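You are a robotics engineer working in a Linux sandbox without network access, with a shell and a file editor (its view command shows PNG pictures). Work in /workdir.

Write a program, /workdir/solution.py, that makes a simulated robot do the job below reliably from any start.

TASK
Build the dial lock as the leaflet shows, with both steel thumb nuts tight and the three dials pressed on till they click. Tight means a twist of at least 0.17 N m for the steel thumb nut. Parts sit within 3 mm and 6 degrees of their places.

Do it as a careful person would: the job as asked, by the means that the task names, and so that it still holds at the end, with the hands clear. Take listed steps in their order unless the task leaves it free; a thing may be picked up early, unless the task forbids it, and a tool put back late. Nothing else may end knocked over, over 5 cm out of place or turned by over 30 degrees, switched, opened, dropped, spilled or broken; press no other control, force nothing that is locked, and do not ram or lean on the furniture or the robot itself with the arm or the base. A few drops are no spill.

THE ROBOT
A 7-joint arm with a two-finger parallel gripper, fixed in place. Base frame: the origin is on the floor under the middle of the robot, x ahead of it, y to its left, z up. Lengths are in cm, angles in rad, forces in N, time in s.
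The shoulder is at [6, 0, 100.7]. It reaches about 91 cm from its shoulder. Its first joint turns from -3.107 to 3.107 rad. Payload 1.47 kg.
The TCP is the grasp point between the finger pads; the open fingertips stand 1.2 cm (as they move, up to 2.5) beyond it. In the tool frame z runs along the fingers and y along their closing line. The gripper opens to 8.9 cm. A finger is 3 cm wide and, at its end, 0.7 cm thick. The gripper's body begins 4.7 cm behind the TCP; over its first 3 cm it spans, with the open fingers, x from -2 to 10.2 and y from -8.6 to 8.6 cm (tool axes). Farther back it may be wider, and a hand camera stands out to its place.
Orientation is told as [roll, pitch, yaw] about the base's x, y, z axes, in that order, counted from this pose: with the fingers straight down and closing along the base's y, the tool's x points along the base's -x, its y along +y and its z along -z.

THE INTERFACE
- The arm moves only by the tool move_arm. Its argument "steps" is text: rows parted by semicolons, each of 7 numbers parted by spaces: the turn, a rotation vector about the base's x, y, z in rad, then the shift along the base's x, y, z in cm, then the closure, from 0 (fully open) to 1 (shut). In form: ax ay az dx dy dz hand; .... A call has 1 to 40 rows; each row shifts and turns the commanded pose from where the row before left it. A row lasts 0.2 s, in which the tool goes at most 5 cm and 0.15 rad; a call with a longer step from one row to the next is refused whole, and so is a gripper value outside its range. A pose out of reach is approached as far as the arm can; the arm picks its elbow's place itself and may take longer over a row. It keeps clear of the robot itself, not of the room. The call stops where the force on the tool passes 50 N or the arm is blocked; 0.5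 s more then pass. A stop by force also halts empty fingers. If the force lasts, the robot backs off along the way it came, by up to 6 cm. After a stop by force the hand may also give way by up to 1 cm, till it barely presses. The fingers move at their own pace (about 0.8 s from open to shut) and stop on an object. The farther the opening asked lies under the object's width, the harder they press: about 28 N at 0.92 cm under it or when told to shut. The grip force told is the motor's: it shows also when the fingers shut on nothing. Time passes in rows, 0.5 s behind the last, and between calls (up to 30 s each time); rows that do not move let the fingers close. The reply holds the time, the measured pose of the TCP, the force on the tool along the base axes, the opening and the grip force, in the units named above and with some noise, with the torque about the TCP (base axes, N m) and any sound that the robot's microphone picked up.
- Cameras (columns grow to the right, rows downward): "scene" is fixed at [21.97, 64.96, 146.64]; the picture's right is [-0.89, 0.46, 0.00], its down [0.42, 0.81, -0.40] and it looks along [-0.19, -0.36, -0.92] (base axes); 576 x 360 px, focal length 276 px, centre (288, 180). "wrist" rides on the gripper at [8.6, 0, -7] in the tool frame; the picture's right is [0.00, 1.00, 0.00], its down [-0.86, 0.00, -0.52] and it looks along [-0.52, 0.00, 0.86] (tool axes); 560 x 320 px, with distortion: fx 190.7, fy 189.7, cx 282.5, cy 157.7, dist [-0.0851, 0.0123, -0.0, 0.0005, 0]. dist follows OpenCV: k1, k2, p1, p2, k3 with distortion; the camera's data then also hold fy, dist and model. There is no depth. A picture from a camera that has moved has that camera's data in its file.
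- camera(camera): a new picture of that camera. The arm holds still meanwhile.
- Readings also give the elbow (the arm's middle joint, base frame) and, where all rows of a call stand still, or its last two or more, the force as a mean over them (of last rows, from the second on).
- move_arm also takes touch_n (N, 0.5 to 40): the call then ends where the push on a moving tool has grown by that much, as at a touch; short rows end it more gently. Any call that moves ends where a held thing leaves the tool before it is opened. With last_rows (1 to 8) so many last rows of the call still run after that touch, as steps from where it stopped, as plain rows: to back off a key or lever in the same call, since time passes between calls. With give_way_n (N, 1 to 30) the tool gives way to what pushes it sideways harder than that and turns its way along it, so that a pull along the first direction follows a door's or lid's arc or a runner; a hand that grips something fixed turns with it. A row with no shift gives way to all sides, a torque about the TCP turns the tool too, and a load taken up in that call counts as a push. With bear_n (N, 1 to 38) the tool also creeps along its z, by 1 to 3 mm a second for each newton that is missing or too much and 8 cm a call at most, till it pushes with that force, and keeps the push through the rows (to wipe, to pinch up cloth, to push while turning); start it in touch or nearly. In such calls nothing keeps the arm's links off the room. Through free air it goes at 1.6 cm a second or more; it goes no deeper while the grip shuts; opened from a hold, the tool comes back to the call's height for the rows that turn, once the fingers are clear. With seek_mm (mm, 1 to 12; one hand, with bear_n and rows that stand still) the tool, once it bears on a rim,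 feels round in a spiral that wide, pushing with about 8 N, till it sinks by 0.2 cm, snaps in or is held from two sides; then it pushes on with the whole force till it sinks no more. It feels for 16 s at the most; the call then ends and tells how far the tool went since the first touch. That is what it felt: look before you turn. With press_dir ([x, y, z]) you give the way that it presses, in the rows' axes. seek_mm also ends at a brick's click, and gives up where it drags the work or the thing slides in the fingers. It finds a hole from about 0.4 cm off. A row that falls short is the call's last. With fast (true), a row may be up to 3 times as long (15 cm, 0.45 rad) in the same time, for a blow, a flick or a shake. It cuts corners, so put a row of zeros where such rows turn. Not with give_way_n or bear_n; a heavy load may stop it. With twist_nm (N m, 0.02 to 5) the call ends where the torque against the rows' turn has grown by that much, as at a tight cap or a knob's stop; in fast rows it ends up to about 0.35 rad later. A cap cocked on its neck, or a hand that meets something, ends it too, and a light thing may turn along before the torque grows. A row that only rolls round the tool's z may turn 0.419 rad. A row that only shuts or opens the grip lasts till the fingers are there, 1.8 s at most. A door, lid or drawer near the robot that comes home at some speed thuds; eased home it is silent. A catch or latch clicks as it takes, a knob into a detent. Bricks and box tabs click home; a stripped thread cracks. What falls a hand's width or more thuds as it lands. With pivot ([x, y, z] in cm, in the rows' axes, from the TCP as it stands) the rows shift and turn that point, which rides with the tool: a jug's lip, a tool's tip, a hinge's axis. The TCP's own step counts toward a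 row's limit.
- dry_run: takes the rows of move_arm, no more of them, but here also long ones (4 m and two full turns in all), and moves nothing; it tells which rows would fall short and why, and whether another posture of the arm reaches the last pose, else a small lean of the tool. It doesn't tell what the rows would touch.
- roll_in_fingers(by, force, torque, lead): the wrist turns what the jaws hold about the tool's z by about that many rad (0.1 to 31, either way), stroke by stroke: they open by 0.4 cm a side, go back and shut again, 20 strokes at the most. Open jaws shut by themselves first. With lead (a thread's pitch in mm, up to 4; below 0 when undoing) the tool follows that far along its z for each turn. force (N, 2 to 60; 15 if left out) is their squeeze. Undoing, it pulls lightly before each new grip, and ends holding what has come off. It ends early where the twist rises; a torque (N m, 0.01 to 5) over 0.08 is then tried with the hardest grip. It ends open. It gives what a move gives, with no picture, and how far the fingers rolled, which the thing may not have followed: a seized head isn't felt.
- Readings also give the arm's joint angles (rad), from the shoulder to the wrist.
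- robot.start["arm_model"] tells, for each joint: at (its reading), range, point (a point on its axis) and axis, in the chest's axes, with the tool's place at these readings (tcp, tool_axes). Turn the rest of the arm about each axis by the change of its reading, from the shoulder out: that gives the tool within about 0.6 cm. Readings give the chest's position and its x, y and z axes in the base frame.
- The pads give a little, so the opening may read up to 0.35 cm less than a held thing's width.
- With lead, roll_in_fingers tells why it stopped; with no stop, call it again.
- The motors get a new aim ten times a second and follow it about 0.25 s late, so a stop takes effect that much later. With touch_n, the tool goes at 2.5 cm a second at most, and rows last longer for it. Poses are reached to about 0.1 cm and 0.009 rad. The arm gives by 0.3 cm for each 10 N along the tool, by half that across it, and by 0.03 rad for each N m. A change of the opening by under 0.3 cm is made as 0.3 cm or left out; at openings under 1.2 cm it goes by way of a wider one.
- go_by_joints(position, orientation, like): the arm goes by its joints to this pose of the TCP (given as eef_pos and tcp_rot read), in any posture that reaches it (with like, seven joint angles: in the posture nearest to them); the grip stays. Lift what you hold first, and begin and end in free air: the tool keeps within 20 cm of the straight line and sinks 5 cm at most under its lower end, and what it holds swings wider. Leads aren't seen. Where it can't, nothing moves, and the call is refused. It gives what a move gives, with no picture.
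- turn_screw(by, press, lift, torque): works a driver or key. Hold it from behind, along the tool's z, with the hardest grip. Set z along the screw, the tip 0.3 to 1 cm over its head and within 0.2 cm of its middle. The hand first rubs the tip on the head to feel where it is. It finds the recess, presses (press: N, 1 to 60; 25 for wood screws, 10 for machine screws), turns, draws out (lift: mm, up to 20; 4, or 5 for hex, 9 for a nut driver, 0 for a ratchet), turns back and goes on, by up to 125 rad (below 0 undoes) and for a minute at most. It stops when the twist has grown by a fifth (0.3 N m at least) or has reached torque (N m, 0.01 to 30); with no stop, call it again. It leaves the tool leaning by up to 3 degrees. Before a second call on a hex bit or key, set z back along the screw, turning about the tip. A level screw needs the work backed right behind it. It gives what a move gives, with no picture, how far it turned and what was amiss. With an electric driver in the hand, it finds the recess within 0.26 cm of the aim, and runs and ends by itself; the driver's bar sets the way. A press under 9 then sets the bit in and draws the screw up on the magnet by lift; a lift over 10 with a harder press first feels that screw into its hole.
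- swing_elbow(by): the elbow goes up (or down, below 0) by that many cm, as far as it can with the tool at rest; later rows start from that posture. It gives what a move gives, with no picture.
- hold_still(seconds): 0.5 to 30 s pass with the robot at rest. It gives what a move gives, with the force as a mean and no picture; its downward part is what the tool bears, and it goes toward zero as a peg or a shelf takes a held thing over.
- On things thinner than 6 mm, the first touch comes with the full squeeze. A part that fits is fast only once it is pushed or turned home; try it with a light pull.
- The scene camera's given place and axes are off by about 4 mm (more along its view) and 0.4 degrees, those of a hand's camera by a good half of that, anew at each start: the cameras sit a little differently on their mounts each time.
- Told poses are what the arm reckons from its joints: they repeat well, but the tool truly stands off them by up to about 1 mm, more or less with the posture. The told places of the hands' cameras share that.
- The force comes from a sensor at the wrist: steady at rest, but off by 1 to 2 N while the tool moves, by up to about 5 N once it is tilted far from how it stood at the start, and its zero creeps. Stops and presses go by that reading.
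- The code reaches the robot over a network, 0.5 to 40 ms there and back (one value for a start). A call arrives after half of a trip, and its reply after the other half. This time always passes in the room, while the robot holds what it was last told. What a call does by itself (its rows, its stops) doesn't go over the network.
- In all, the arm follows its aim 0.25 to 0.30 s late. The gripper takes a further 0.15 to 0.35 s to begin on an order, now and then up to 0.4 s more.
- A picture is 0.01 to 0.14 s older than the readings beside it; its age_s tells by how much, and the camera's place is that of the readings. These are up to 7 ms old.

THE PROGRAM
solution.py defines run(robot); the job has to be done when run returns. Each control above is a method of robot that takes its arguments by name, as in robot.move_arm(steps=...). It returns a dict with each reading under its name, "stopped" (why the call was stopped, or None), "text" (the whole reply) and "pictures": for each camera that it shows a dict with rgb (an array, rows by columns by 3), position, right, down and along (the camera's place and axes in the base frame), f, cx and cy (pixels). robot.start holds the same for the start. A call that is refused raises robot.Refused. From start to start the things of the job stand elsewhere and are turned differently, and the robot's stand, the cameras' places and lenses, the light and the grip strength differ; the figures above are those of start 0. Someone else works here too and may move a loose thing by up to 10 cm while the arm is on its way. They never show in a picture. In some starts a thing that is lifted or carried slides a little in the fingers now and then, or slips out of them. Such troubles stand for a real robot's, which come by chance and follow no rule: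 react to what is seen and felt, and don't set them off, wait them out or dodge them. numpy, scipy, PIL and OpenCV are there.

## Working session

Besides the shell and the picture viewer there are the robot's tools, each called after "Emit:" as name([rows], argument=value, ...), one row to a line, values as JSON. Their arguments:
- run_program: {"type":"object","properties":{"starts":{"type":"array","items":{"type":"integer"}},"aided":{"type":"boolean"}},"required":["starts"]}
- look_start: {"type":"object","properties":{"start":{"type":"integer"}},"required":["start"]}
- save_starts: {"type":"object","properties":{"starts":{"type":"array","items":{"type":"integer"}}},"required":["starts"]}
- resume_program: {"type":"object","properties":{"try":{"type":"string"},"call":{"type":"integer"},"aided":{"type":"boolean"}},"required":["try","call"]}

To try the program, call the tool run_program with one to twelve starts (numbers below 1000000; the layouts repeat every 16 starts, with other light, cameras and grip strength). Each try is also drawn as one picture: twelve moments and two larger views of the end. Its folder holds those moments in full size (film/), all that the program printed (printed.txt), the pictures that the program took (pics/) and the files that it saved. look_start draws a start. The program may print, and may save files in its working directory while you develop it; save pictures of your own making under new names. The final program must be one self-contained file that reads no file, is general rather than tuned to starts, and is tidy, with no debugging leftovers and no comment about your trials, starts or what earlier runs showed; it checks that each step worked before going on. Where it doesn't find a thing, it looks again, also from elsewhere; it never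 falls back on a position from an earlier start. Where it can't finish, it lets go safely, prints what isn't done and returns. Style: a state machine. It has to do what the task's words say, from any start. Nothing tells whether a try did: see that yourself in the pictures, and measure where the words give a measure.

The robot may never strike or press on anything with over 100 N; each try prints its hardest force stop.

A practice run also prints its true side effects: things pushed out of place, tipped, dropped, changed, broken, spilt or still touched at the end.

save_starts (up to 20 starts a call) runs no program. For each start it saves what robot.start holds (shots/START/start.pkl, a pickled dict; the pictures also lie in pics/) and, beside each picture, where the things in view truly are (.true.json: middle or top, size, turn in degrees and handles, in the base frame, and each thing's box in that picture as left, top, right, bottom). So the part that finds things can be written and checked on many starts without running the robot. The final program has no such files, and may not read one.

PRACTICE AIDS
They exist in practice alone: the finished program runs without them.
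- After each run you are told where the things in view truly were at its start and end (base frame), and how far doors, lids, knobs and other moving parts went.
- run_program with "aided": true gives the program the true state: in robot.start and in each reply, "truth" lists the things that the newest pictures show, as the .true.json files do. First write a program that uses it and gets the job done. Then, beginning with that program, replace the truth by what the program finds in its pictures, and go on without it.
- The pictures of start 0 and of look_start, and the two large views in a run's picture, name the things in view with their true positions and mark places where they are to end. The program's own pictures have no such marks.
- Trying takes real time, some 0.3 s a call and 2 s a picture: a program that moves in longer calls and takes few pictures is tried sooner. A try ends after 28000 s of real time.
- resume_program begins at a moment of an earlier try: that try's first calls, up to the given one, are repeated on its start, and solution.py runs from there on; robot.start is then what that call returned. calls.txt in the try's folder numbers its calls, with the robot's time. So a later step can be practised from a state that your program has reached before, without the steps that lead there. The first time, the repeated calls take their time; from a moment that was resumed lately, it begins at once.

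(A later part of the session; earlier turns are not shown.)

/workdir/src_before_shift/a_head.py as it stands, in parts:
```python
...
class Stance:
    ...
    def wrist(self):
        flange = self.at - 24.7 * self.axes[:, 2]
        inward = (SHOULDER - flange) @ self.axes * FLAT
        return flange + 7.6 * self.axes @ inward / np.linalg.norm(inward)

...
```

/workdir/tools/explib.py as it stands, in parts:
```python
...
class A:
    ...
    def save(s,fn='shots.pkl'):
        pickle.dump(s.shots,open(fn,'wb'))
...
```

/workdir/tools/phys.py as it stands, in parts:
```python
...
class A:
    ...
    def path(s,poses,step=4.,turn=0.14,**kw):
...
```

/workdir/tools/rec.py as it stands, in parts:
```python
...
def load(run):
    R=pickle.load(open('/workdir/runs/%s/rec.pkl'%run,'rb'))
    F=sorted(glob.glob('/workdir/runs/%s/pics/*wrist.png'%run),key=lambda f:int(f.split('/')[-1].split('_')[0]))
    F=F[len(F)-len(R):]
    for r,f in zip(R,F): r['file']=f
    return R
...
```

```bash
cd /workdir && sed -n 420,900p solution.py
```

```text
@dataclass(eq=False)
class Kind:
    """A sort of part: how it looks and how it is held."""
    name: str
    pattern: Pattern
    edges: list
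    size: tuple                 # length, width, height
    grip: float                 # width between the pads
    tips: float                 # height of the fingertips over its underside
    headings: tuple = ()        # the tool's headings in the part's frame; any if empty
    rests: tuple = (0.0,)       # heights over the table at which it may lie
    strokes: tuple = ()         # if it has fallen over: the grip's heights before and after each righting stroke

    @property
    def round(self):
        return not self.headings


def wheel(name, pattern, rim_colour, rim_step, bore_colour):
    edges = [circle(1.7, 0.8, rim_colour, rim_step), circle(0.31, 2.6, bore_colour, 0.2)]
    return Kind(name + " code wheel", pattern, edges, (3.4, 3.4, 2.6), 1.55, 1.05)


RED = wheel("red", RED_DISC, "redness", -0.2, "redness")
WHITE = wheel("white", GREY_DISC, "blueness", -0.15, "light")
BLUE = wheel("blue", BLUE_DISC, "warmth", 0.2, "blueness")
BAR = Kind("locking bar", BRASS_ROD, sides(15.0, 1.0, 0.9, "brass", -0.1, 0.9), (15.0, 1.8, 3.2), 0.87, 1.45,
           headings=(0.0, np.pi, np.pi / 2))
COVER = Kind("cover", DRAB_PLATE, sides(24.0, 5.8, 0.6, "warmth", 0.05, 0.6), (24.0, 5.8, 0.6), 5.8, -0.9,
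             headings=(0.0, np.pi), rests=(1.4, 0.0))
NUT = Kind("steel thumb nut", GREY_DISC,
           [circle(1.22, 1.4, "warmth", 0.05), circle(0.31, 1.4, "blueness", 0.1)], (2.45, 2.45, 1.4), 2.4, 0.25)
DIAL = Kind("dial", GREY_DISC, [circle(1.53, 1.65, "warmth", 0.05)], (3.2, 3.2, 1.7), 3.15, 0.25)
WHEELS = (RED, WHITE, BLUE)
KINDS = WHEELS + (NUT, DIAL, BAR, COVER)
OUTLINES = {                    # as the parts stand out against the lock
    **{kind: kind.edges[:1] for kind in WHEELS},
    BAR: sides(15.0, 1.0, 0.9, "warmth", -0.1, 0.35), COVER: sides(24.0, 5.8, 0.6, "light", 0.1),
    NUT: [circle(1.22, 1.4, "light", -0.1)], DIAL: [circle(1.53, 1.65, "light", -0.1)]}


def on_side(kind, pattern, size, grip, stroke):
    """A part that has fallen toward its y. Its frame lies under the point that is gripped."""
    return Kind(kind.name, pattern, [], size, grip, max(stroke[0] - 0.7, 0.2), (np.pi / 2, -np.pi / 2),
                strokes=(stroke,))


def fallen_wheels(kind, colour):
    lying = shape_pattern(colour, 1.7, (3.2, 1.0, 0.0), (2.3, 1.7, 0.05), (1.3, 1.1, 1.55))
    rim = replace(kind.edges[0], points=kind.edges[0].points + 1.8 * UP)
    return [replace(kind, edges=[rim], grip=3.35, tips=1.4, strokes=((2.2, 1.75), (1.7, 1.3))),
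            on_side(kind, lying, (3.4, 4.6, 3.4), 3.35, (1.7, 1.3))]


UPTURNED_NUT = replace(NUT, edges=[circle(1.22, 0.9, "warmth", 0.05)], strokes=((0.45, 1.3), (1.2, 1.05)))
LEANING_COVER = replace(COVER, edges=[])
FALLEN = {                      # how each part may lie after a fall
    RED: fallen_wheels(RED, "red"), WHITE: fallen_wheels(WHITE, "greyish"), BLUE: fallen_wheels(BLUE, "blue"),
    BAR: [on_side(BAR, shape_pattern("yellow", 0.7, (14.8, 0.9, -2.15), (0.8, 2.2, -0.55)),
                  (15.0, 5.4, 1.4), 0.87, (0.6, 1.4))],
    COVER: [LEANING_COVER],
    NUT: [on_side(NUT, shape_pattern("greyish", 1.4, (1.9, 1.0, 0.0), (1.1, 0.45, -0.72)),
                  (2.45, 1.9, 2.45), 2.4, (1.2, 1.05))],
    DIAL: [replace(DIAL, edges=[circle(1.58, 1.7, "warmth", 0.05), circle(0.31, 1.7, "light", 0.1)],
                   strokes=((0.85, 1.7), (1.6, 1.1))),
           on_side(DIAL, shape_pattern("greyish", 2.0, (2.6, 1.85, 0.0)), (3.2, 1.7, 3.2), 3.15, (1.6, 1.1))]}


@dataclass(eq=False)
class Step:
    """A part's place in the lock's frame. The heights are those of its underside."""
    kind: Kind
    x: float
    y: float
    entry: float                # above this it touches nothing
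    release: float              # it is lowered to here
    home: float                 # and ends here

    def __str__(self):
        return f"the {self.kind.name} at X = {self.x:+.1f} cm"


AXLES = (-5.5, 0.0, 5.5)
STEPS = ([Step(kind, x, 0.7, 5.9, 2.7, 2.2) for kind, x in zip(WHEELS, AXLES)]
         + [Step(BAR, 0.0, -2.03, 4.0, 2.35, 2.2), Step(COVER, 0.0, 0.0, 5.9, 4.5, 3.5)]
         + [Step(NUT, x, 0.0, 5.4, 4.8, 4.1) for x in (-10.4, 10.4)]
         + [Step(DIAL, x, 0.7, 5.9, 5.1, 4.85) for x in AXLES])


def notch_yaw(view, pose, kind, span=np.pi):
    """The turn of a code wheel, within the span round that of the pose; its notch lies along its own y."""
    rim = kind.edges[0]
    angles = pose.yaw + np.pi / 2 + np.arange(-span, span, np.radians(1))
    outside = view.sample(rim.colour, pose.at + 1.53 * along(angles) + rim.points[0] * UP) / rim.step
    return angles[ndimage.gaussian_filter1d(outside, 6, mode="wrap").argmax()] - np.pi / 2


def right_way_round(view, pose, colour, marks):
    """The pose, or its half turn, that has the marks of that colour at these points."""
    spots = np.array(marks)[:, None] + grid(0.1, 0.05).reshape(-1, 3)
    turns = [pose, Pose(pose.at, pose.yaw + np.pi)]
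    shown = [view.sample(colour, turn.world(spots)).mean() for turn in turns]
    return turns[int(np.argmax(shown))] if abs(shown[0] - shown[1]) > 0.25 else None


def upturned(view, pose):
    """Whether a nut lies on its head: seen aslant, its bore then shows off the middle of its rim."""
    rim, bore = (fit(view, pose, [edge], (0.4, 0.2))[0] for edge in NUT.edges)
    return apart(rim.at, bore.at) > 0.15


def still_there(view, kind, part):
    pose, share = fit(view, part, kind.edges[:1], (0.4, 0.2), turning=not kind.round)
    return share > 0.3 and apart(pose.at, part.at) < 0.25


def measure(view, kind, guess, table):
    """The pose of a part near the guess, or None if it is not of that kind."""
    spans = (0.6, 0.3, 0.15) if kind.round else (0.9, 0.45, 0.2, 0.15)
    pose, share = max((fit(view, Pose(guess.at * FLAT + (table + rest) * UP, guess.yaw), kind.edges, spans,
                           turning=not kind.round) for rest in kind.rests), key=lambda result: result[1])
    if share < 0.55:
        return None
    if kind in WHEELS:
        return Pose(pose.at, notch_yaw(view, pose, kind))
    if kind is BAR:
        return right_way_round(view, pose, "yellow", [(x, 0.72, 0.85) for x in (-5.5, 5.5)])
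    if kind is COVER:
        return right_way_round(view, pose, "red", [(x, 2.65, 0.6) for x in AXLES])
    if kind is DIAL:
        middle, face = (view.sample("light", pose.world(circle(radius, 1.7, "light", 0).points)).mean()
                        for radius in (0.15, 0.65))
        return pose if middle > 0.75 * face else None
    return pose


def identify(view, kinds, guess, table):
    """Which of these kinds lies near the guess, standing or fallen, and its pose; or (None, None)."""
    postures = kinds + [fallen for kind in kinds for fallen in FALLEN[kind]]
    for kind in postures:
        pose = measure(view, kind, guess, table) if kind.edges else None
        if pose:
            return kind, pose
    hits = [(score, kind, pose) for kind in postures if not kind.edges
            for score, pose in search(view, kind.pattern, guess.at * FLAT + table * UP, 3.2, cell=0.1)]
    return max([(0.5, None, None)] + hits, key=lambda hit: hit[0])[1:]


def relief(points):
    """How high the lock's base and tray stand at these points of its frame."""
    x, y, _ = np.moveaxis(points, -1, 0)
    return 1.8 * box(27.0, 9.0)(x, y) + 1.7 * box(24.0, 5.8)(x, y)


def new_thing(before, after, lock):
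    """The pose of the largest thing on or beside the lock that only the later picture shows, or None."""
    spots = grid(18.0, 0.125)[72:-72] + 4.6 * UP
    old, new = (np.dstack([view.sample(name, lock.world(spots)) for name in ("light", "warmth", "redness", "wood")])
                for view in (before, after))
    change = abs(new - old)[..., :3].sum(axis=2) / (np.maximum(old, new)[..., 0] + 0.15)
    changed = (change > 0.3) & (old[..., 0] * new[..., 0] > 0) & ((new[..., 3] < 0.5) | (relief(spots) > 0))
    labels, _ = ndimage.label(ndimage.binary_opening(ndimage.binary_closing(changed, iterations=2), iterations=3))
    blob = spots[labels == np.bincount(labels[labels > 0], minlength=2)[1:].argmax() + 1]
    if len(blob) < 120:
        return None
    middle, eye = blob.mean(axis=0), lock.local(after.camera()[0])
    middle += (middle - eye) * (relief(middle) + 1.1 - middle[2]) / (middle - eye)[2]
    x, y = np.linalg.eigh(np.cov(blob[:, :2].T))[1][:, 1]
    return Pose(lock.world(middle), lock.yaw + np.arctan2(y, x))


class Chart:
    """What the pictures show of the table round the lock: where it is bare, and where it is built up."""
    HALF, CELL = 56.0, 0.5

    def __init__(self, lock):
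        self.lock = lock
        self.points = lock.world(grid(self.HALF, self.CELL))
        self.bare = np.zeros(self.points.shape[:2], bool)
        self.wood = self.bare.copy()        # bare in any picture
        self.table = self.bare.copy()
        self.rest = self.bare.copy()
        self.height = np.zeros(self.bare.shape)

    def add(self, view):
        wood = ndimage.binary_opening(view.sample("wood", self.points) > 0.5, np.ones((2, 2)))
        self.bare = np.where(view.sample("seen", self.points) > 0.5, wood, self.bare) & ~self.rest
        self.wood |= wood
        labels, _ = ndimage.label(self.wood)
        top = labels == np.bincount(labels[labels > 0], minlength=1).argmax()
        hull = np.zeros(top.shape, np.uint8)
        cv2.fillConvexPoly(hull, cv2.convexHull(np.argwhere(top.T).astype(np.int32)), 1)
        self.table = ndimage.binary_erosion(hull, iterations=2)
        # A wide thing on the table behind the lock is taken for a leaflet, which leans back from its foot.
        behind = self.lock.local(self.points)[..., 1] > 6.0
        wide = ndimage.maximum_filter(ndimage.minimum_filter(~top, 24), 24) & behind
        depth = np.cumsum(wide & self.table, axis=0) * self.CELL
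        self.height = ndimage.maximum_filter(np.minimum(2.2 * depth, 27.0) * wide, 5)

    def add_rest(self, cover):
        """The rest that the cover lay on has the table's colour, so its place is kept in mind."""
        x, y, _ = np.moveaxis(cover.local(self.points), 2, 0)
        self.rest |= box(17.0, 8.0)(x, y)
        self.bare &= ~self.rest

    def cells(self, points):
        index = np.round((self.lock.local(points)[..., :2] + self.HALF) / self.CELL).astype(int)
        index = np.clip(index, 0, len(self.points) - 1)
        return index[..., 1], index[..., 0]

    def clears(self, stance, opening, heights=None):
        """Whether the hand keeps off the leaflets in this stance, or over the heights given."""
        points = stance.outline(opening)
        height = (self.height if heights is None else heights)[self.cells(points)]
        return bool(np.all((height == 0) | (points[:, 2] - self.lock.at[2] > height)))

    def skyline(self):
        """How high the leaflets, the lock and all other things on the table may be."""
        x, y, _ = np.moveaxis(grid(self.HALF, self.CELL), 2, 0)
        things = np.maximum(3.8 * (self.table & ~self.bare), 7.0 * box(25.0, 7.0)(x, y))
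        return np.maximum(self.height, ndimage.maximum_filter(things, 7))

    def room(self):
        """For each cell, the distance to the nearest thing or edge of the table."""
        return ndimage.distance_transform_edt(self.bare) * self.CELL

    def free_poses(self, near, length, turns):
        """Poses on bare table within easy reach, turned so from the way outward: roomy and near ones first."""
        room, reach = self.room(), apart(self.points, SHOULDER)
        spots = self.points[(room > 3.0) & (reach > 34) & (reach < 62)][::3]
        yaws = azimuth(spots.T)[:, None] + turns
        span = spots[:, None, None] + np.linspace(-0.5, 0.5, 7)[:, None] * length * along(yaws)[:, :, None]
        cost = apart(spots, near) + 3 * np.maximum(44 - apart(spots, SHOULDER), 0)
        cost = cost[:, None] - 12 * np.minimum(room[self.cells(span)].min(axis=2), 6.0)
        for i, j in zip(*np.unravel_index(np.argsort(cost, axis=None, kind="stable"), cost.shape)):
            yield Pose(spots[i] * FLAT + self.lock.at[2] * UP, yaws[i, j])

# ---------------------------------------------------------------- moving

LEVEL_AXES = np.diag([-1.0, 1.0, -1.0])     # the tool's axes at roll, pitch and yaw 0
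OUT_OF_REACH = "out of reach"


def between(start, end, step, start_heading=None):
    """Stances along the straight way to the end, turning so that the last joint stays in range."""
    first = azimuth(start.at) + start.swing if start_heading is None else start_heading
    turn = azimuth(end.at) + end.swing - first
    count = max(np.linalg.norm(end.at - start.at) / step, np.hypot(turn, end.tilt - start.tilt) / 0.11, 0.5)
    shares = np.linspace(0, 1, int(np.ceil(count - 1e-6)) + 1)[1:]
    return [Stance(start.at + share * (end.at - start.at), first + share * turn,
                   start.tilt + share * (end.tilt - start.tilt)) for share in shares]


class Arm:
    """The robot, with the pose that it was last told and the readings of its last reply."""

    def __init__(self, robot):
        self.robot = robot
        self.mount = np.zeros(6)
        self.table_tint = rough_table_tint(robot.start["pictures"]["wrist"])
        self.heard = ""
        self.take(robot.start)
        self.closure = 1.0 if self.squeezing else np.clip(1 - self.opening / FULL_OPENING, 0, 1)

    def take(self, reply, anew=True):
        """Reads a reply. With anew, the robot goes on from where it stands, not from what it was told."""
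        self.reply = reply
        self.at = np.array(reply["eef_pos"], float)
        self.axes = Rotation.from_euler("xyz", reply["tcp_rot"]).as_matrix() @ LEVEL_AXES
        self.opening = float(np.clip(reply["width"], 0, FULL_OPENING))
        self.force = np.array(reply["force"], float)
        self.squeezing = reply["grip_force"] > 5
        self.heard += " ".join(line for line in reply["text"].splitlines() if line.startswith("heard"))
        if anew:
            self.aim, self.aim_axes = self.at, self.axes

    @property
    def stance(self):
        x = self.aim_axes[:, 0]
        return Stance(self.aim, np.arctan2(x[1], x[0]), np.arcsin(x[2]))

    @property
    def awry(self):
        """Whether the elbow or the wrist has swung round, so that the joints' ends lie elsewhere than reckoned."""
        angles = self.reply["joint angles"]
        return abs(angles[2]) > 0.8 or abs(angles[4]) > 1.5

    def _row(self, at, axes):
        turn = Rotation.from_matrix(axes @ self.aim_axes.T).as_rotvec()
        row = " ".join(f"{value:.6f}" for value in (*turn, *(at - self.aim), self.closure))
        self.aim, self.aim_axes = at, axes
        return row

    def _send(self, path, **options):
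        """One call, with a row for each (place, axes). Gives why it was stopped or fell short, or None."""
        reply = self.robot.move_arm(steps=";".join(self._row(*pose) for pose in path), **options)
        stop = reply["stopped"] or (OUT_OF_REACH if OUT_OF_REACH in reply["text"] else None)
        self.take(reply, anew=bool(stop))
        return stop

    def go(self, *stances, step=4.0, **guard):
        """Moves through the stances. Gives why it was stopped or fell short, or None."""
        start = self.stance
        rough = azimuth(start.at) - self.reply["joint angles"][6]
        path = between(start, stances[0], step, rough + wrap(start.heading - rough))
        for first, second in zip(stances, stances[1:]):
            path += between(first, second, step)
        path += [] if guard else path[-1:]
        while path:
            # Turning the tool makes the elbow wander, so long turns are made in parts.
            count = len(list(takewhile(lambda stance: abs(wrap(stance.heading - path[0].heading)) < 0.8, path[:40])))
            stop = self._send([(stance.at, stance.axes) for stance in path[:count]], **guard)
            path = path[count:]
            if not guard and abs(self.reply["joint angles"][2]) > 0.45:
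                self.take(self.robot.swing_elbow(by=15.0), anew=False)
            if stop:
                return stop
        if not guard:
            # A lasting difference between aim and reading is taken up bit by bit.
            lag = Rotation.from_matrix(self.axes @ self.aim_axes.T).as_rotvec()
            self.aim = self.aim + 0.3 * (self.at - self.aim)
            self.aim_axes = Rotation.from_rotvec(0.3 * lag).as_matrix() @ self.aim_axes
        return None

    def unfold(self, angle):
        """Goes high over the table and takes a posture with the elbow up and the wrist's joints in their middles."""
        start = self.stance
        reach = min(apart(start.at, SHOULDER), 50.0)
        high = SHOULDER * FLAT + reach * along(azimuth(start.at)) + max(TABLE + 34.0, start.at[2]) * UP
        self.go(start.shifted(max(TABLE + 12.0 - start.at[2], 0.0) * UP), Stance(high, start.heading))
        stance = Stance(SHOULDER * FLAT + 40.0 * along(angle) + (TABLE + 31.0) * UP, angle, NADIR_TILT)
        angles = Rotation.from_matrix(stance.axes @ LEVEL_AXES).as_euler("xyz")
        try:
            self.take(self.robot.go_by_joints(position=stance.at.tolist(), orientation=angles.tolist(),
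                                              like=[angle, -0.5, 0.0, 2.4, 0.0, 0.7, 0.0]))
        except self.robot.Refused:
            self.go(stance)

    def near(self, stance, distance, angle):
        return (apart(self.at, stance.at) < distance and abs(self.at[2] - stance.at[2]) < 0.3
                and Rotation.from_matrix(self.axes @ stance.axes.T).magnitude() < angle)

    def settle(self, stance):
        """Comes to the stance again and again till the readings agree with it. Tells whether they nearly do."""
        for attempt in range(5):
            if self.near(stance, 0.04, 0.004):
                break
            self.go(Stance(stance.at + 0.4 * UP, stance.heading + 0.04 * (-1) ** attempt, stance.tilt), stance)
        return self.near(stance, 0.15, 0.015)

    def touch_down(self, depth, force=4.0, step=0.15):
        """Sinks by that much at most. Tells whether it was stopped."""
        return bool(self.go(self.stance.shifted(-depth * UP), step=step, touch_n=force))

    def seek(self, millimetres):
        """Feels round for a hole. Tells whether it found one."""
        stop = self._send([(self.aim, self.aim_axes)] * 3, bear_n=8.0, seek_mm=millimetres)
        self.take(self.reply)
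        return "it sank" in (stop or "")

    def press_till_click(self, limit=44.0):
        """Pushes down ever harder, without leaning or pushing sideways. Tells whether it clicked."""
        start, idle = self.stance, self.force
        self.touch_down(1.6, step=0.1)
        for _ in range(24):
            push = self.force - idle
            if "snap" in self.heard or push[2] > limit:
                break
            lean = Rotation.from_matrix(start.axes @ self.axes.T).as_rotvec()
            at = self.aim + 0.03 * push * FLAT - 0.2 * UP
            axes = Rotation.from_rotvec(0.5 * lean).as_matrix() @ self.aim_axes
            stop = self._send([(at, axes)] * 4)
            if stop:
                break
        self.go(start, step=0.8)
        return "snap" in self.heard

    def roll(self, turns):
        """Turns a nut by so many turns at most, or till it is tight. Gives how many the fingers made."""
        self.take(self.robot.roll_in_fingers(by=2 * np.pi * turns, force=15, torque=0.25, lead=np.sign(turns)))
        self.aim_opening(self.opening)
        return abs(self.reply.get("fingers rolled", 0.0)) / (2 * np.pi)

    def aim_opening(self, opening):
        """Sets the opening that the fingers take during the next move."""
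        self.closure = float(np.clip(1 - opening / FULL_OPENING, 0, 1))

    def open_to(self, opening):
        self.aim_opening(opening)
        self._send([(self.aim, self.aim_axes)])

    def look(self):
        picture = self.robot.camera(camera="wrist")["pictures"]["wrist"]
        return View(picture, self.table_tint, self.mount, self.at, self.axes, self.opening)


# ---------------------------------------------------------------- the job

CARRY = 7.8         # things and fingertips travel this high over the table, clear of the built lock
LOOK_TILT = 0.3
TIPPING = (-0.35, 1.05)     # the tool's tilts before and after a righting stroke
MOST_ATTEMPTS = 12  # at one step
THREAD_TURNS = 6.0  # from the start of a stud's thread to the cover


class Trouble(Exception):
    """The job can't go on."""


@dataclass
class Sighting:
    pattern: Pattern
    pose: Pose
    score: float
    name: str = None            # known once it has been seen from close by


@dataclass
class Hold:
    """A part in the fingers."""
    kind: Kind
    offset: np.ndarray          # its frame's origin in the tool frame
    turn: float                 # the tool's heading in its frame
    tilt: float
    origin: Pose                # where it was taken from
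    width: float = 0.0

    @classmethod
    def planned(cls, kind, part, turn, shift, tilt, tips):
        """A tilted finger stands on one corner, which is put close to the part's middle."""
        corner = np.array([-0.45 if tilt else shift - 1.5, 0.0, tips]) @ Stance(UP, 0.0, tilt).axes
        return cls(kind, (-1.5, 0.0, fingertip(kind.grip)) - corner, turn, tilt, part)

    def stance_for(self, pose):
        return Stance.with_point(self.offset, pose.at, pose.yaw + self.turn, self.tilt)


def stroke_stances(kind, pose, heights, level):
    """A righting stroke about a point at that level. At its ends' heights a corner of the fingers meets the table."""
    ups = np.array([Stance(UP, 0.0, tilt).axes[2] for tilt in TIPPING])
    lowest = (corners((1.5, -1.5), [0.0], [fingertip(kind.grip)]) * ups).sum(axis=1)
    x, z = np.linalg.solve(ups[:, ::2], lowest + heights - 0.05)
    return [Stance.with_point((x, 0.0, z), pose.at + level * UP, pose.yaw + np.pi / 2, tilt)
            for tilt in np.linspace(*TIPPING, 5)]


class Job:
    """A state machine: each state is a method that returns the next state, or None at the end.

    Once:             find_case > measure_case
    For each part:    begin_step > find_part (survey) > pick > bring > insert > let_go
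                      > tighten or press > check (turn_wheel)
    An awkward part:  bring_nearer > set_down (stand_up) > find_part
    A lost part:      dropped > find_stray (salvage, drag_cover) > find_part
    At the end:       withdraw
    """

    def __init__(self, robot):
        self.robot = robot
        self.arm = Arm(robot)
        self.steps = list(STEPS)        # those still to do
        self.lock = self.chart = self.hold = None
        self.kind = self.part = self.view = None    # the part last found: how and where it lies, and its picture
        self.before = None              # a picture of the lock from before this step
        self.sightings = []
        self.tried = []                 # stances in which a grip has been tried
        self.doubts = []
        self.surveys = self.attempts = 0

    def run(self):
        state = self.find_case
        while state:
            try:
                state = state()
            except (Trouble, self.robot.Refused) as trouble:
                print("Stopped:", trouble)
                state = None if state == self.withdraw else self.withdraw
        for line in self.doubts + [f"Not done: {step}" for step in self.steps] or ["The dial lock is built."]:
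            print(line)
```

```bash
cd /workdir && sed -n 900,1397p solution.py
```

```text
    # ---- helpers

    @property
    def step(self):
        return self.steps[0]

    @property
    def table(self):
        return self.lock.at[2] if self.lock else TABLE

    def seat(self, height, step=None):
        step = step or self.step
        return Pose(self.lock.world((step.x, step.y, height)), self.lock.yaw)

    def fits(self, stance, opening=FULL_OPENING):
        return stance.reachable() and (self.chart is None or self.chart.clears(stance, opening))

    def travel(self, goal, clearance=CARRY):
        """Rises, crosses over and sinks to the goal, in front of the leaflets. Gives why it was stopped."""
        start = self.arm.stance
        under = -(start.axes @ self.hold.offset)[2] if self.hold else 0.0
        level = self.table + clearance + max(under, 2.6)
        up, over = (end.shifted(max(level - end.at[2], 0.0) * UP) for end in (start, goal))
        way = [up, over]
        for limit in (4.0, -2.0, -8.0) if self.chart else ():
            path = [stance for first, second in zip(way, way[1:]) for stance in between(first, second, 3.0)]
            if all(self.chart.clears(stance, self.arm.opening) for stance in path[:-1]):
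                break
            back = along(self.lock.yaw - np.pi / 2)
            way = [up, *(end.shifted(max(self.lock.local(end.at)[1] - limit, 0.0) * back) for end in (up, over)),
                   over]
        return self.arm.go(*way, goal, step=2.0 if self.hold else 4.0)

    def arrive(self, goal):
        """Travels to the goal, in a second go if need be, and tells whether the tool stands there."""
        return not (self.travel(goal) and self.travel(goal)) and self.arm.settle(goal)

    def look_from(self, eye, headings, tilts=(LOOK_TILT, 0.5, 0.65, 0.0)):
        """A picture with the camera at that place, in the first stance that fits; None if none does."""
        if self.arm.awry:
            self.arm.unfold(azimuth(eye))
        for heading in headings:
            for tilt in tilts:
                stance = Stance.with_point(CAMERA, eye, heading, tilt)
                self.arm.aim_opening(FULL_OPENING)
                if self.fits(stance) and not self.travel(stance):
                    return self.arm.look()
        return None

    def look_down_on(self, pose, kind):
        """A picture from straight over a part, with a long part lying across it."""
        outward, eye = azimuth(pose.at), pose.at * FLAT + (self.table + 19.0) * UP
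        if kind.round:
            return self.look_from(eye, outward + np.array([0.0, 0.8, -0.8, 1.6, -1.6, 2.3, -2.3]))
        across = pose.yaw + np.pi / 2 + np.array([0.0, np.pi])
        across = across[np.argsort(abs(wrap(across - outward)))]
        # Close to the robot the tool can't tilt, and the camera then looks back.
        eye += 3.0 * UP + np.clip(36.0 - apart(eye, SHOULDER), 0.0, 4.0) * along(outward)
        return self.look_from(eye, np.r_[across, across + 0.6, across - 0.6, outward])

    def look_over_lock(self):
        return self.look_from(self.lock.world(26.0 * UP), [self.lock.yaw + np.pi / 2])

    def survey_from(self, angle, radius, swing=0.0):
        eye = SHOULDER * FLAT + radius * along(angle) + (self.table + 39.0) * UP
        return self.look_from(eye, [angle + swing], [NADIR_TILT])

    def note_sightings(self, view):
        """Adds what this picture shows of the table and of the parts still wanted."""
        if view is None:
            return
        self.chart.add(view)
        wanted = {step.kind.pattern for step in self.steps}
        for pattern in wanted:
            for score, pose in search(view, pattern, self.lock.at, 46.0, cell=0.3):
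                x, y, _ = abs(self.lock.local(pose.at))
                if (x < 14.0 and y < 5.0) or self.chart.height[self.chart.cells(pose.at)] > 6.0:
                    continue
                same = [old for old in self.sightings if old.pattern is pattern and apart(old.pose.at, pose.at) < 2.2]
                if not same:
                    self.sightings.append(Sighting(pattern, pose, score))
                elif score > same[0].score and not same[0].name:
                    same[0].pose, same[0].score = pose, score

    def examine(self, guess):
        """Looks from close by at what lies there. Tells whether it is the part wanted."""
        kind = self.step.kind
        for _ in range(3):
            view = self.look_down_on(guess, kind)
            hits = search(view, kind.pattern, guess.at * FLAT + self.table * UP, 4.0, cell=0.15) if view else []
            if not hits:
                return False
            before, guess = guess, min(hits, key=lambda hit: apart(hit[1].at, guess.at) - 2 * hit[0])[1]
            if apart(before.at, guess.at) < (1.5 if kind.round else 0.9) and abs(np.sin(before.yaw - guess.yaw)) < 0.3:
                break
        alike = [other for other in KINDS if other.pattern is kind.pattern and other in {s.kind for s in self.steps}]
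        found, pose = identify(view, alike, guess, self.table)
        if found is LEANING_COVER and not self.attempts:
            return False
        if found and found.name == kind.name:
            self.kind, self.part, self.view = found, pose, view
            self.chart.add(view)
            return True
        if found:
            self.sightings.append(Sighting(kind.pattern, pose, 1.0, found.name))
        return False

    def holding(self):
        return abs(self.arm.opening - self.hold.width) < 0.3

    # ---- states: getting to know the table

    def find_case(self):
        self.arm.aim_opening(FULL_OPENING)
        self.arm.unfold(0.5)
        best = (0.0, None)
        for angle, radius in [(0.6, 40), (0.0, 38), (1.1, 40), (-0.6, 40), (0.6, 48), (0.0, 48), (1.7, 40), (-1.2, 40)]:
            view = self.survey_from(angle, radius)
            ahead = SHOULDER * FLAT + 52.0 * along(angle) + TABLE * UP
            hits = search(view, CASE, ahead, 34.0, cell=0.3) if view else []
            best = max([best] + hits, key=lambda hit: hit[0])
            if best[0] > 0.5:
                break
        pose = best[1]
        if pose is None:
            raise Trouble("the lock's case was not found")
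        facing = np.cos(pose.yaw + np.pi / 2 - azimuth(pose.at)) > 0
        self.lock = Pose(pose.at, wrap(pose.yaw if facing else pose.yaw + np.pi))
        self.chart = Chart(self.lock)
        for turn in (-0.55, 0.55, 0.0):
            self.note_sightings(self.survey_from(azimuth(pose.at) + turn, 36.0))
        return self.measure_case

    def measure_case(self):
        """Views of the tray from opposite sides tell both its place and the camera's on its mount."""
        views = []
        for x, swing, tilt, height in [(-5.0, 1.57, LOOK_TILT, 19.0), (-8.0, 1.57, 0.0, 17.0),
                                       (0.0, 0.0, LOOK_TILT, 19.0), (0.0, 0.0, 0.0, 17.0),
                                       (8.0, -1.57, 0.0, 17.0), (5.0, -1.57, LOOK_TILT, 19.0)]:
            view = self.look_from(self.lock.world((x, 0.0, height)), [self.lock.yaw + np.pi / 2 + swing], [tilt])
            views += [view] if view else []
        self.lock, share = calibrate(views, self.lock) if views else (self.lock, 0.0)
        if share < 0.6:
            raise Trouble("the lock's case could not be measured")
        return self.begin_step

    def begin_step(self):
        if not self.steps:
            return self.withdraw
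        self.surveys = self.attempts = 0
        self.before = self.look_over_lock()
        return self.find_part

    def survey(self):
        """Looks over the table again, each time from another place."""
        places = [(-0.3, 50, 0.0), (0.3, 50, 0.0), (0.3, 40, -1.5), (-0.3, 40, 1.5), (0.0, 36, 0.0),
                  (-0.55, 36, 0.0), (0.55, 36, 0.0), (-0.9, 42, 0.0), (0.9, 42, 0.0)]
        if self.surveys >= 2 * len(places):
            raise Trouble(f"no {self.step.kind.name} was found")
        turn, radius, swing = places[self.surveys % len(places)]
        self.surveys += 1
        self.note_sightings(self.survey_from(azimuth(self.lock.at) + turn, radius, swing))
        return self.find_part

    def find_part(self):
        """Examines the likeliest sighting from close by."""
        kind = self.step.kind
        options = [seen for seen in self.sightings if seen.pattern is kind.pattern and seen.name in (None, kind.name)
                   and self.chart.table[self.chart.cells(seen.pose.at)]]
        if not options:
            return self.survey
        sighting = max(options, key=lambda seen: (seen.name == kind.name, seen.score))
        self.sightings = [seen for seen in self.sightings if seen is not sighting]
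        return self.pick if self.examine(sighting.pose) else self.find_part

    # ---- states: handling a part

    def crowding(self, heading, shift, gap):
        """The share of the room under the fingers that the picture doesn't show as bare table."""
        kind = self.kind
        across = kind.grip / 2 + np.linspace(0, gap + 1.4, 12)
        spots = corners(shift + np.linspace(-1.9, 1.9, 20), np.r_[across, -across], [0.0])
        spots = Pose(self.part.at * FLAT + self.table * UP, heading).world(spots)
        x, y, _ = self.part.local(spots).T
        length, width = 1.12 * np.array(kind.size[:2]) + 0.5
        own = ring(0, width / 2)(x, y) if kind.round else box(length, width)(x, y)
        return np.mean((self.view.sample("wood", spots) < 0.4) & self.chart.table[self.chart.cells(spots)] & ~own)

    def times_tried(self, stance):
        """How often a grip like this has been tried."""
        return sum(apart(old.at, stance.at) < 0.3 and abs(np.sin(old.heading - stance.heading)) < 0.3
                   for old in self.tried)

    def hemmed_in(self):
        """Whether the cover lies so close along the lock that a finger fits nowhere beside it."""
        beside = self.lock.local(self.part.world(corners((-8.0, 8.0), (-4.3, 4.3), [0.0])))
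        return self.step.kind is COVER and np.all(relief(beside).reshape(2, 2).any(axis=1))

    def plan_hold(self):
        """The best way to take the part: (hold, gap of the fingers, whether it can go straight to its place)."""
        kind, part = self.kind, self.part
        tips = max(kind.tips, self.table + 0.2 - part.at[2])
        turns = kind.headings
        if kind.round or kind is BAR:
            turns += tuple(np.radians(np.arange(2.5, 360, 5)))
        if self.step.kind is COVER:
            grips = [(shift, 0.0) for shift in np.linspace(-10, 10, 11)]
        else:
            grips = [(shift, 0.0) for shift in (0.0, 0.45, -0.45, 0.9, -0.9)]
            grips += [(0.0, tilt) for tilt in (0.2, 0.35, 0.5, 0.65, 0.8)]
        plans = []
        for turn, (shift, tilt) in product(turns, grips):
            hold = Hold.planned(kind, part, turn, shift, tilt, tips)
            stance = hold.stance_for(part)
            if not (self.fits(stance, kind.grip + 1.2) and stance.shifted(3.0 * UP).reachable()):
                continue
            placing = self.placing_hold(hold).stance_for(self.seat(self.step.home))
            direct = (kind in KINDS and tilt == 0 and abs(shift) < 2.5 and (kind.round or turn in kind.headings)
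                      and self.fits(placing, kind.grip + 2))
            cost = 0.1 * abs(stance.swing) + 0.5 * abs(shift) + (0.15 * abs(placing.swing) if direct else 1.5 + tilt)
            cost += 10 * self.times_tried(stance)
            plans += [(cost + 60 * self.crowding(stance.heading, shift, gap) - gap, hold, gap, direct)
                      for gap in (0.6, 0.35)]
        if not plans:
            raise Trouble(f"the {kind.name} is out of reach")
        return min(plans, key=lambda plan: plan[0])[1:]

    @staticmethod
    def placing_hold(hold):
        """Where a part's turn doesn't matter, it is put down with the fingers closing along its place's x."""
        return replace(hold, turn=np.pi / 2) if hold.kind.round and hold.kind not in WHEELS else hold

    def look_again(self, pose):
        self.hold = None
        self.sightings.append(Sighting(self.step.kind.pattern, pose, 1.0, self.step.kind.name))
        return self.find_part

    def count_attempt(self):
        self.attempts += 1
        if self.attempts > MOST_ATTEMPTS:
            raise Trouble(f"the {self.step.kind.name} could not be put in place")

    def pick(self):
        kind, arm = self.kind, self.arm
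        if self.hemmed_in():
            return self.drag_cover
        self.count_attempt()
        hold, gap, direct = self.plan_hold()
        stance = hold.stance_for(self.part)
        self.tried.append(stance)
        above = stance.shifted((kind.size[2] - kind.tips + 2.2) * UP)
        arm.aim_opening(kind.grip + 2 * gap)
        if not self.arrive(above):
            return self.pick
        view = arm.look()
        if kind is NUT and upturned(view, self.part):
            hold.kind, direct = UPTURNED_NUT, False
        if kind.edges and not still_there(view, hold.kind, self.part):
            return self.look_again(self.part)
        if arm.go(stance, step=0.4, touch_n=5.0):
            if arm.at[2] > stance.at[2] + 0.3:
                arm.go(above)
                return self.look_again(self.part)
            arm.go(arm.stance.shifted(0.25 * UP))
        arm.open_to(0.0)
        if abs(arm.opening - kind.grip) > 0.3:
            arm.open_to(kind.grip + 2 * gap)
            return self.look_again(self.part)
        # The pads centre the part between them; in the other directions it stays where it was seen.
        hold.offset = (self.part.at - arm.at) @ arm.axes * (1, 0, 1)
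        hold.width = arm.opening
        self.hold = self.placing_hold(hold)
        if self.part.at[2] > self.table + 1.0:
            self.chart.add_rest(self.part)
        return self.bring if direct else self.bring_nearer

    def bring_nearer(self):
        """Chooses a bare spot for a part that was awkward to take, or that has to be stood up."""
        hold, kind, skyline = self.hold, self.hold.kind, self.chart.skyline()
        turns = np.array([0.0, 0.4, -0.4, 0.8, -0.8, 1.2, -1.2]) - (np.pi / 2 if kind.strokes else hold.turn)
        for pose in self.chart.free_poses(self.arm.at, max(kind.size[0] - kind.size[1], 0.0), turns):
            stances = [stance for heights in kind.strokes for stance in stroke_stances(kind, pose, heights, 1.5)[::4]]
            if (all(stance.reachable() and self.chart.clears(stance, kind.grip, skyline) for stance in stances)
                    and self.fits(hold.stance_for(pose)) and self.fits(Stance(pose.at + 3 * UP, azimuth(pose.at)))):
                hold.origin = pose
                return self.set_down
        raise Trouble("there is no bare spot on the table")

    def set_down(self):
        """Puts the part on the table; over bare table it is hardly lifted for that."""
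        hold, arm = self.hold, self.arm
        stance = hold.stance_for(hold.origin)
        way = np.linspace(arm.at + arm.axes @ hold.offset, hold.origin.at, 30)
        room = self.chart.room()[self.chart.cells(way)][apart(way, way[0]) > 6.5]
        low = hold.kind.round and self.underside() < 1.0 and np.all(room > 3.2)
        self.travel(stance.shifted((1.0 if low else 1.8) * UP), 0.8 if low else CARRY)
        if not self.holding():
            return self.dropped
        arm.touch_down(self.underside() - (hold.origin.at[2] - self.table) + 1.8, force=3.0, step=0.1)
        arm.open_to(hold.width + 1.2)
        self.kind, self.part, self.hold = hold.kind, hold.origin, None
        return self.stand_up if hold.kind.strokes else self.look_again(self.part)

    def stand_up(self):
        """Tips a fallen part back onto its foot, with a new grip for each stroke."""
        kind, arm = self.kind, self.arm
        for heights in kind.strokes:
            stroke = stroke_stances(kind, self.part, heights, 3.6)
            if not self.arrive(stroke[0]):
                break
            arm.touch_down(4.0 - heights[0])
            arm.go(arm.stance.shifted(0.1 * UP))
            arm.open_to(0.0)
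            if abs(arm.opening - kind.grip) < 0.3 and not arm.go(*stroke, step=1.0):
                arm.touch_down(3.0, force=3.0, step=0.12)
            arm.open_to(kind.grip + 1.4)
        return self.look_again(self.part)

    def dropped(self):
        """Looks for a part that has left the fingers."""
        where, self.hold = self.arm.at, None
        self.note_sightings(self.survey_from(azimuth(where), min(apart(where, SHOULDER), 56.0)))
        return self.find_stray

    def find_stray(self):
        """Looks whether the part has come to lie on the lock or against it."""
        after = self.look_over_lock()
        stray = new_thing(self.before, after, self.lock) if self.before and after else None
        if stray is None:
            return self.find_part
        if relief(self.lock.local(stray.at)) == 0 and self.examine(stray) and apart(self.part.at, stray.at) < 2.5:
            return self.pick
        self.part = stray
        beside = abs(self.lock.local(stray.at)[1]) > 2.0
        return self.drag_cover if self.step.kind is COVER and beside else self.salvage

    def drag_cover(self):
        """Draws the cover sideways away from the lock, with the shut fingertips."""
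        self.count_attempt()
        arm, part = self.arm, self.part
        away = np.copysign(3.5, -part.local(self.lock.at)[1]) * along(part.yaw + np.pi / 2)
        stance = min((Stance(part.at * FLAT + (self.table + CARRY + 2.6) * UP, part.yaw + turn) for turn in (0, np.pi)),
                     key=lambda option: abs(option.swing))
        if not self.chart.table[self.chart.cells(part.at + 2 * away)]:
            raise Trouble("the cover can't be freed")
        arm.aim_opening(0.0)
        if self.arrive(stance) and arm.touch_down(CARRY, step=0.3):
            arm.go(arm.stance.shifted(away), step=0.25, bear_n=6.0, touch_n=20.0)
            arm.take(arm.reply)
        return self.look_again(Pose(arm.at, part.yaw))

    def plan_salvage(self, opening):
        """The stance for taking a stray part in which the fingers close on the least of the lock."""
        kind, part = self.step.kind, self.part
        posts = [(step, 0.4 if step in self.steps else step.kind.grip / 2 + 0.1)
                 for step in STEPS if step.kind is not COVER]
        swept = corners(np.linspace(-1.6, 1.6, 17), np.linspace(-1, 1, 33) * (opening / 2 + 0.9), [0.0])
        plans = []
        for turn, shift in product(np.radians(np.arange(0, 360, 15)) if kind.round else (0.0, np.pi),
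                                   np.linspace(-1, 1, 5) * (1.2 if kind.round else 3.0)):
            middle = Pose(part.at + shift * along(part.yaw + turn), part.yaw + turn)
            spots = self.lock.local(middle.world(swept))
            stance = Stance(middle.at * FLAT + (self.table + relief(spots).max() + 2.7) * UP, middle.yaw)
            caught = sum(np.sum(apart(spots, (step.x, step.y, 0.0)) < radius) for step, radius in posts)
            cost = np.sqrt(caught) + 3 * relief(spots).max() + abs(shift) + 10 * self.times_tried(stance)
            plans += [(cost + 0.1 * abs(stance.swing), stance)] if self.fits(stance, opening) else []
        if not plans:
            raise Trouble(f"the {kind.name} is out of reach")
        return min(plans, key=lambda plan: plan[0])[1]

    def salvage(self):
        """Takes a stray part as it lies; a light pull tells that nothing fixed is in the grip."""
        self.count_attempt()
        kind, arm = self.step.kind, self.arm
        opening = max(kind.size[1], kind.size[2]) + 1.6
        stance = self.plan_salvage(opening)
        self.tried.append(stance)
        arm.aim_opening(opening)
        if not self.arrive(stance.shifted((self.table + CARRY + 3.0 - stance.at[2]) * UP)):
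            return self.find_stray
        if arm.go(stance, step=0.4, touch_n=3.0):
            arm.go(arm.stance.shifted(0.25 * UP))
        arm.open_to(0.0)
        if arm.opening < 0.75 or arm.go(arm.stance.shifted(3.0 * UP), step=0.2, touch_n=5.0):
            arm.open_to(opening)
            return self.find_stray
        self.hold = Hold(kind, 4.0 * UP, 0.0, 0.0, self.part, arm.opening)
        return self.bring_nearer

    def bring(self):
        stance = self.hold.stance_for(self.seat(self.step.entry + 1.6))
        there = self.arrive(stance)
        if not self.holding():
            return self.dropped
        return self.insert if there else self.bring_nearer

    def underside(self):
        """The height of the held part's underside over the table, if it has not slid in the fingers."""
        return (self.arm.at + self.arm.axes @ self.hold.offset)[2] - self.table

    def insert(self):
        """Lowers the part; if it bears too soon, feels for its seat."""
        step, arm = self.step, self.arm
        arm.heard = ""
        for reach in (3, 6):
            arm.touch_down(self.underside() - step.release + 0.15)
            found = self.holding() and self.underside() > step.release + 0.2 and arm.seek(reach)
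            if not self.holding():
                return self.dropped
            if found or self.underside() <= step.release + 0.2:
                return self.let_go
            above = self.hold.stance_for(self.seat(step.entry + 1.6))
            arm.go(arm.stance.shifted((above.at[2] - arm.at[2]) * UP), above, step=1.0)
            if not arm.settle(above):
                break
        return self.set_down

    def let_go(self):
        kind = self.step.kind
        self.arm.open_to(kind.grip + 0.8)
        self.hold = None
        return {NUT: self.tighten, DIAL: self.press}.get(kind, self.check)

    def tighten(self):
        """Spins the nut down its stud till the twist is reached; one that binds early is backed off."""
        arm, turns = self.arm, 0.0
        stance = replace(arm.stance, at=self.seat(self.step.release + 0.1 + fingertip(NUT.grip)).at)
        for _ in range(9):
            arm.open_to(NUT.grip + 1.2)
            arm.go(stance)
            turns += arm.roll(3.0)
            if "twist" in (arm.reply["stopped"] or ""):
                if turns > THREAD_TURNS - 1.5:
                    return self.check
                turns -= arm.roll(-1.0)
            elif turns > THREAD_TURNS + 4:
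                break
        self.doubts.append(f"Not done: {self.step} did not come tight on its seat")
        return self.check

    def press(self):
        """Pushes the dial home with the shut fingertips."""
        arm = self.arm
        above = self.seat(self.step.home + DIAL.size[2] + fingertip(0.0) + 0.9)
        for heading in (0.0, 0.8, -0.8):
            if "snap" in arm.heard:
                return self.check
            arm.go(Stance(above.at, above.yaw + np.pi / 2 + heading))
            arm.open_to(0.0)
            arm.press_till_click()
        if "snap" not in arm.heard:
            self.doubts.append(f"Not done: {self.step} was not heard to click")
        return self.check

    def check(self):
        """Looks whether the part sits in its place: first aslant, which also tells its height."""
        step, arm = self.step, self.arm
        seat = self.seat(step.home)
        arm.go(arm.stance.shifted((self.table + 13.5 - arm.at[2]) * UP))
        for aside, tilt in ((8.6, 0.0), (4.0, 0.2), (0.0, LOOK_TILT)):
            view = self.look_from(seat.world((0.0, aside, 20.5 - step.home)), [seat.yaw + np.pi / 2], [tilt])
            if not view:
                continue
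            pose, share = fit(view, seat, OUTLINES[step.kind], turning=not step.kind.round)
            if share > 0.35 and apart(pose.at, seat.at) < 0.2 + 0.015 * aside:
                self.part = Pose(pose.at, notch_yaw(view, pose, step.kind, 1.2)) if step.kind in WHEELS else seat
                if abs(self.part.yaw - seat.yaw) > 0.06 and self.attempts < MOST_ATTEMPTS:
                    return self.turn_wheel
                self.steps.pop(0)
                return self.begin_step
        return self.find_stray

    def turn_wheel(self):
        """Turns a wheel on its axle till its notch points away from the bar."""
        step, arm = self.step, self.arm
        self.attempts += 1
        hub = self.seat(step.release + step.kind.tips + fingertip(step.kind.grip))
        stance = Stance(hub.at, self.part.yaw + np.pi / 2)
        arm.aim_opening(step.kind.grip + 1.2)
        if self.arrive(stance.shifted(2.5 * UP)) and not arm.go(stance, step=0.4, touch_n=5.0):
            arm.open_to(0.0)
            arm.go(replace(stance, heading=hub.yaw + np.pi / 2))
            arm.open_to(step.kind.grip + 0.8)
        return self.check

    def withdraw(self):
        """Puts back what is still held and takes the hand clear of the table."""
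        if self.hold:
            self.set_down()
        self.arm.go(self.arm.stance.shifted(max(self.table + 14.0 - self.arm.at[2], 0.0) * UP))
        if self.lock:
            self.survey_from(azimuth(self.lock.at), 36.0)
        return None


def run(robot):
    Job(robot).run()
```

```bash
cd /workdir && ls runs/043_start1008/pics | head -8; cat > /tmp/seq.py <<'EOF'
import sys, json, glob, os
import numpy as np
for d in sys.argv[1:]:
    fs = sorted(glob.glob(d + '/pics/*wrist.json'))
    seq = []
    for f in fs:
        j = json.load(open(f))
        p = j.get('position') or j.get('camera', {}).get('position')
        seq.append((os.path.basename(f)[:3], p))
    s = ''
    for n, p in seq:
        z = p[2] - 74.3
        c = 'S' if z > 35 else 'L' if z > 24.5 else 'c' if 19.7 < z < 21 else '.'
        s += c
    print(os.path.basename(d), s)
EOF
python3 /tmp/seq.py runs/043_start10*; cat $(ls runs/043_start1008/pics/*wrist.json | sed -n 5p)
```

```text
000_scene.json
000_scene.png
000_wrist.json
000_wrist.png
005_wrist.json
005_wrist.png
007_wrist.json
007_wrist.png
043_start1000 SSSSSSSSSSS......L..cL..cL..cL..cL..cL.....cL..cL..cL..cL..cS
043_start1001 SSSSS......L..ccL.....cL..cL..cL..cL..cL.....cL....cL..cL......S..cS
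043_start1002 SSSSSSSSS......L..cL....cL..cL..SL..cL..cL...cL...cL..cL..cL..cS
043_start1003 LSSSSSSSS......L..cL..cL..cL..cL...cL....cL..cL..cL..cL..cS
043_start1004 SSSSS......L..cL...cL..cL..cL..cL....cL..SL..cL..cL..cL..cS
043_start1005 SSSSSSSSSSS......L..cL..cL..cL..cL..cL.....cL..cL..cL..cL..cS
043_start1006 SSSSSS......L..ccL..cL..cL..cL..cL.....cL..cL..cL..cL..cS
043_start1007 SSSSS......L..cL....cL..cL..cL..cL...cL..cL..cL..cL..cS
043_start1008 SSSSSSSSSSS......L..cL.....cL..cL..SL.......S....cL..cL..cL..cL..cL..cL.....cS
043_start1009 SSSSSSSSS......L...L..............S.....cL..cL..cL..cL..cL..cL..cL..cL..cS
{"position": [38.97, -22.63, 112.98], "right": [-0.565, -0.8251, 0.0002], "down": [-0.8251, 0.565, 0.0023], "along": [-0.002, 0.0011, -1.0], "f": 190.7, "cx": 282.5, "cy": 157.7, "fy": 189.7, "dist": [-0.0851, 0.0123, -0.0, 0.0005, 0], "model": "radial", "age_s": 0.126}
```

```bash
cd /workdir && cat > /tmp/sheet.py <<'EOF'
import sys, glob, os
from PIL import Image, ImageDraw
d, a, b, out = sys.argv[1], int(sys.argv[2]), int(sys.argv[3]), sys.argv[4]
fs = sorted(glob.glob(d + '/pics/*wrist.png'))[a:b]
cols = 4
rows = (len(fs) + cols - 1) // cols
W, H = 480, 274
im = Image.new('RGB', (cols * W, rows * H))
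for i, f in enumerate(fs):
    t = Image.open(f).convert('RGB').resize((W, H), Image.LANCZOS)
    ImageDraw.Draw(t).text((4, 4), os.path.basename(f)[:3], fill=(255, 0, 255))
    im.paste(t, (i % cols * W, i // cols * H))
im.save(out)
EOF
python3 /tmp/sheet.py runs/043_start1009 15 43 /tmp/s1009.png
python3 /tmp/sheet.py runs/043_start1008 32 52 /tmp/s1008.png
python3 /tmp/sheet.py runs/043_start1002 28 40 /tmp/s1002.png
python3 /tmp/sheet.py runs/043_start1004 37 49 /tmp/s1004.png
python3 /tmp/sheet.py runs/043_start1001 56 68 /tmp/s1001.png
```

```text
(no output)
```

View /tmp/s1009.png

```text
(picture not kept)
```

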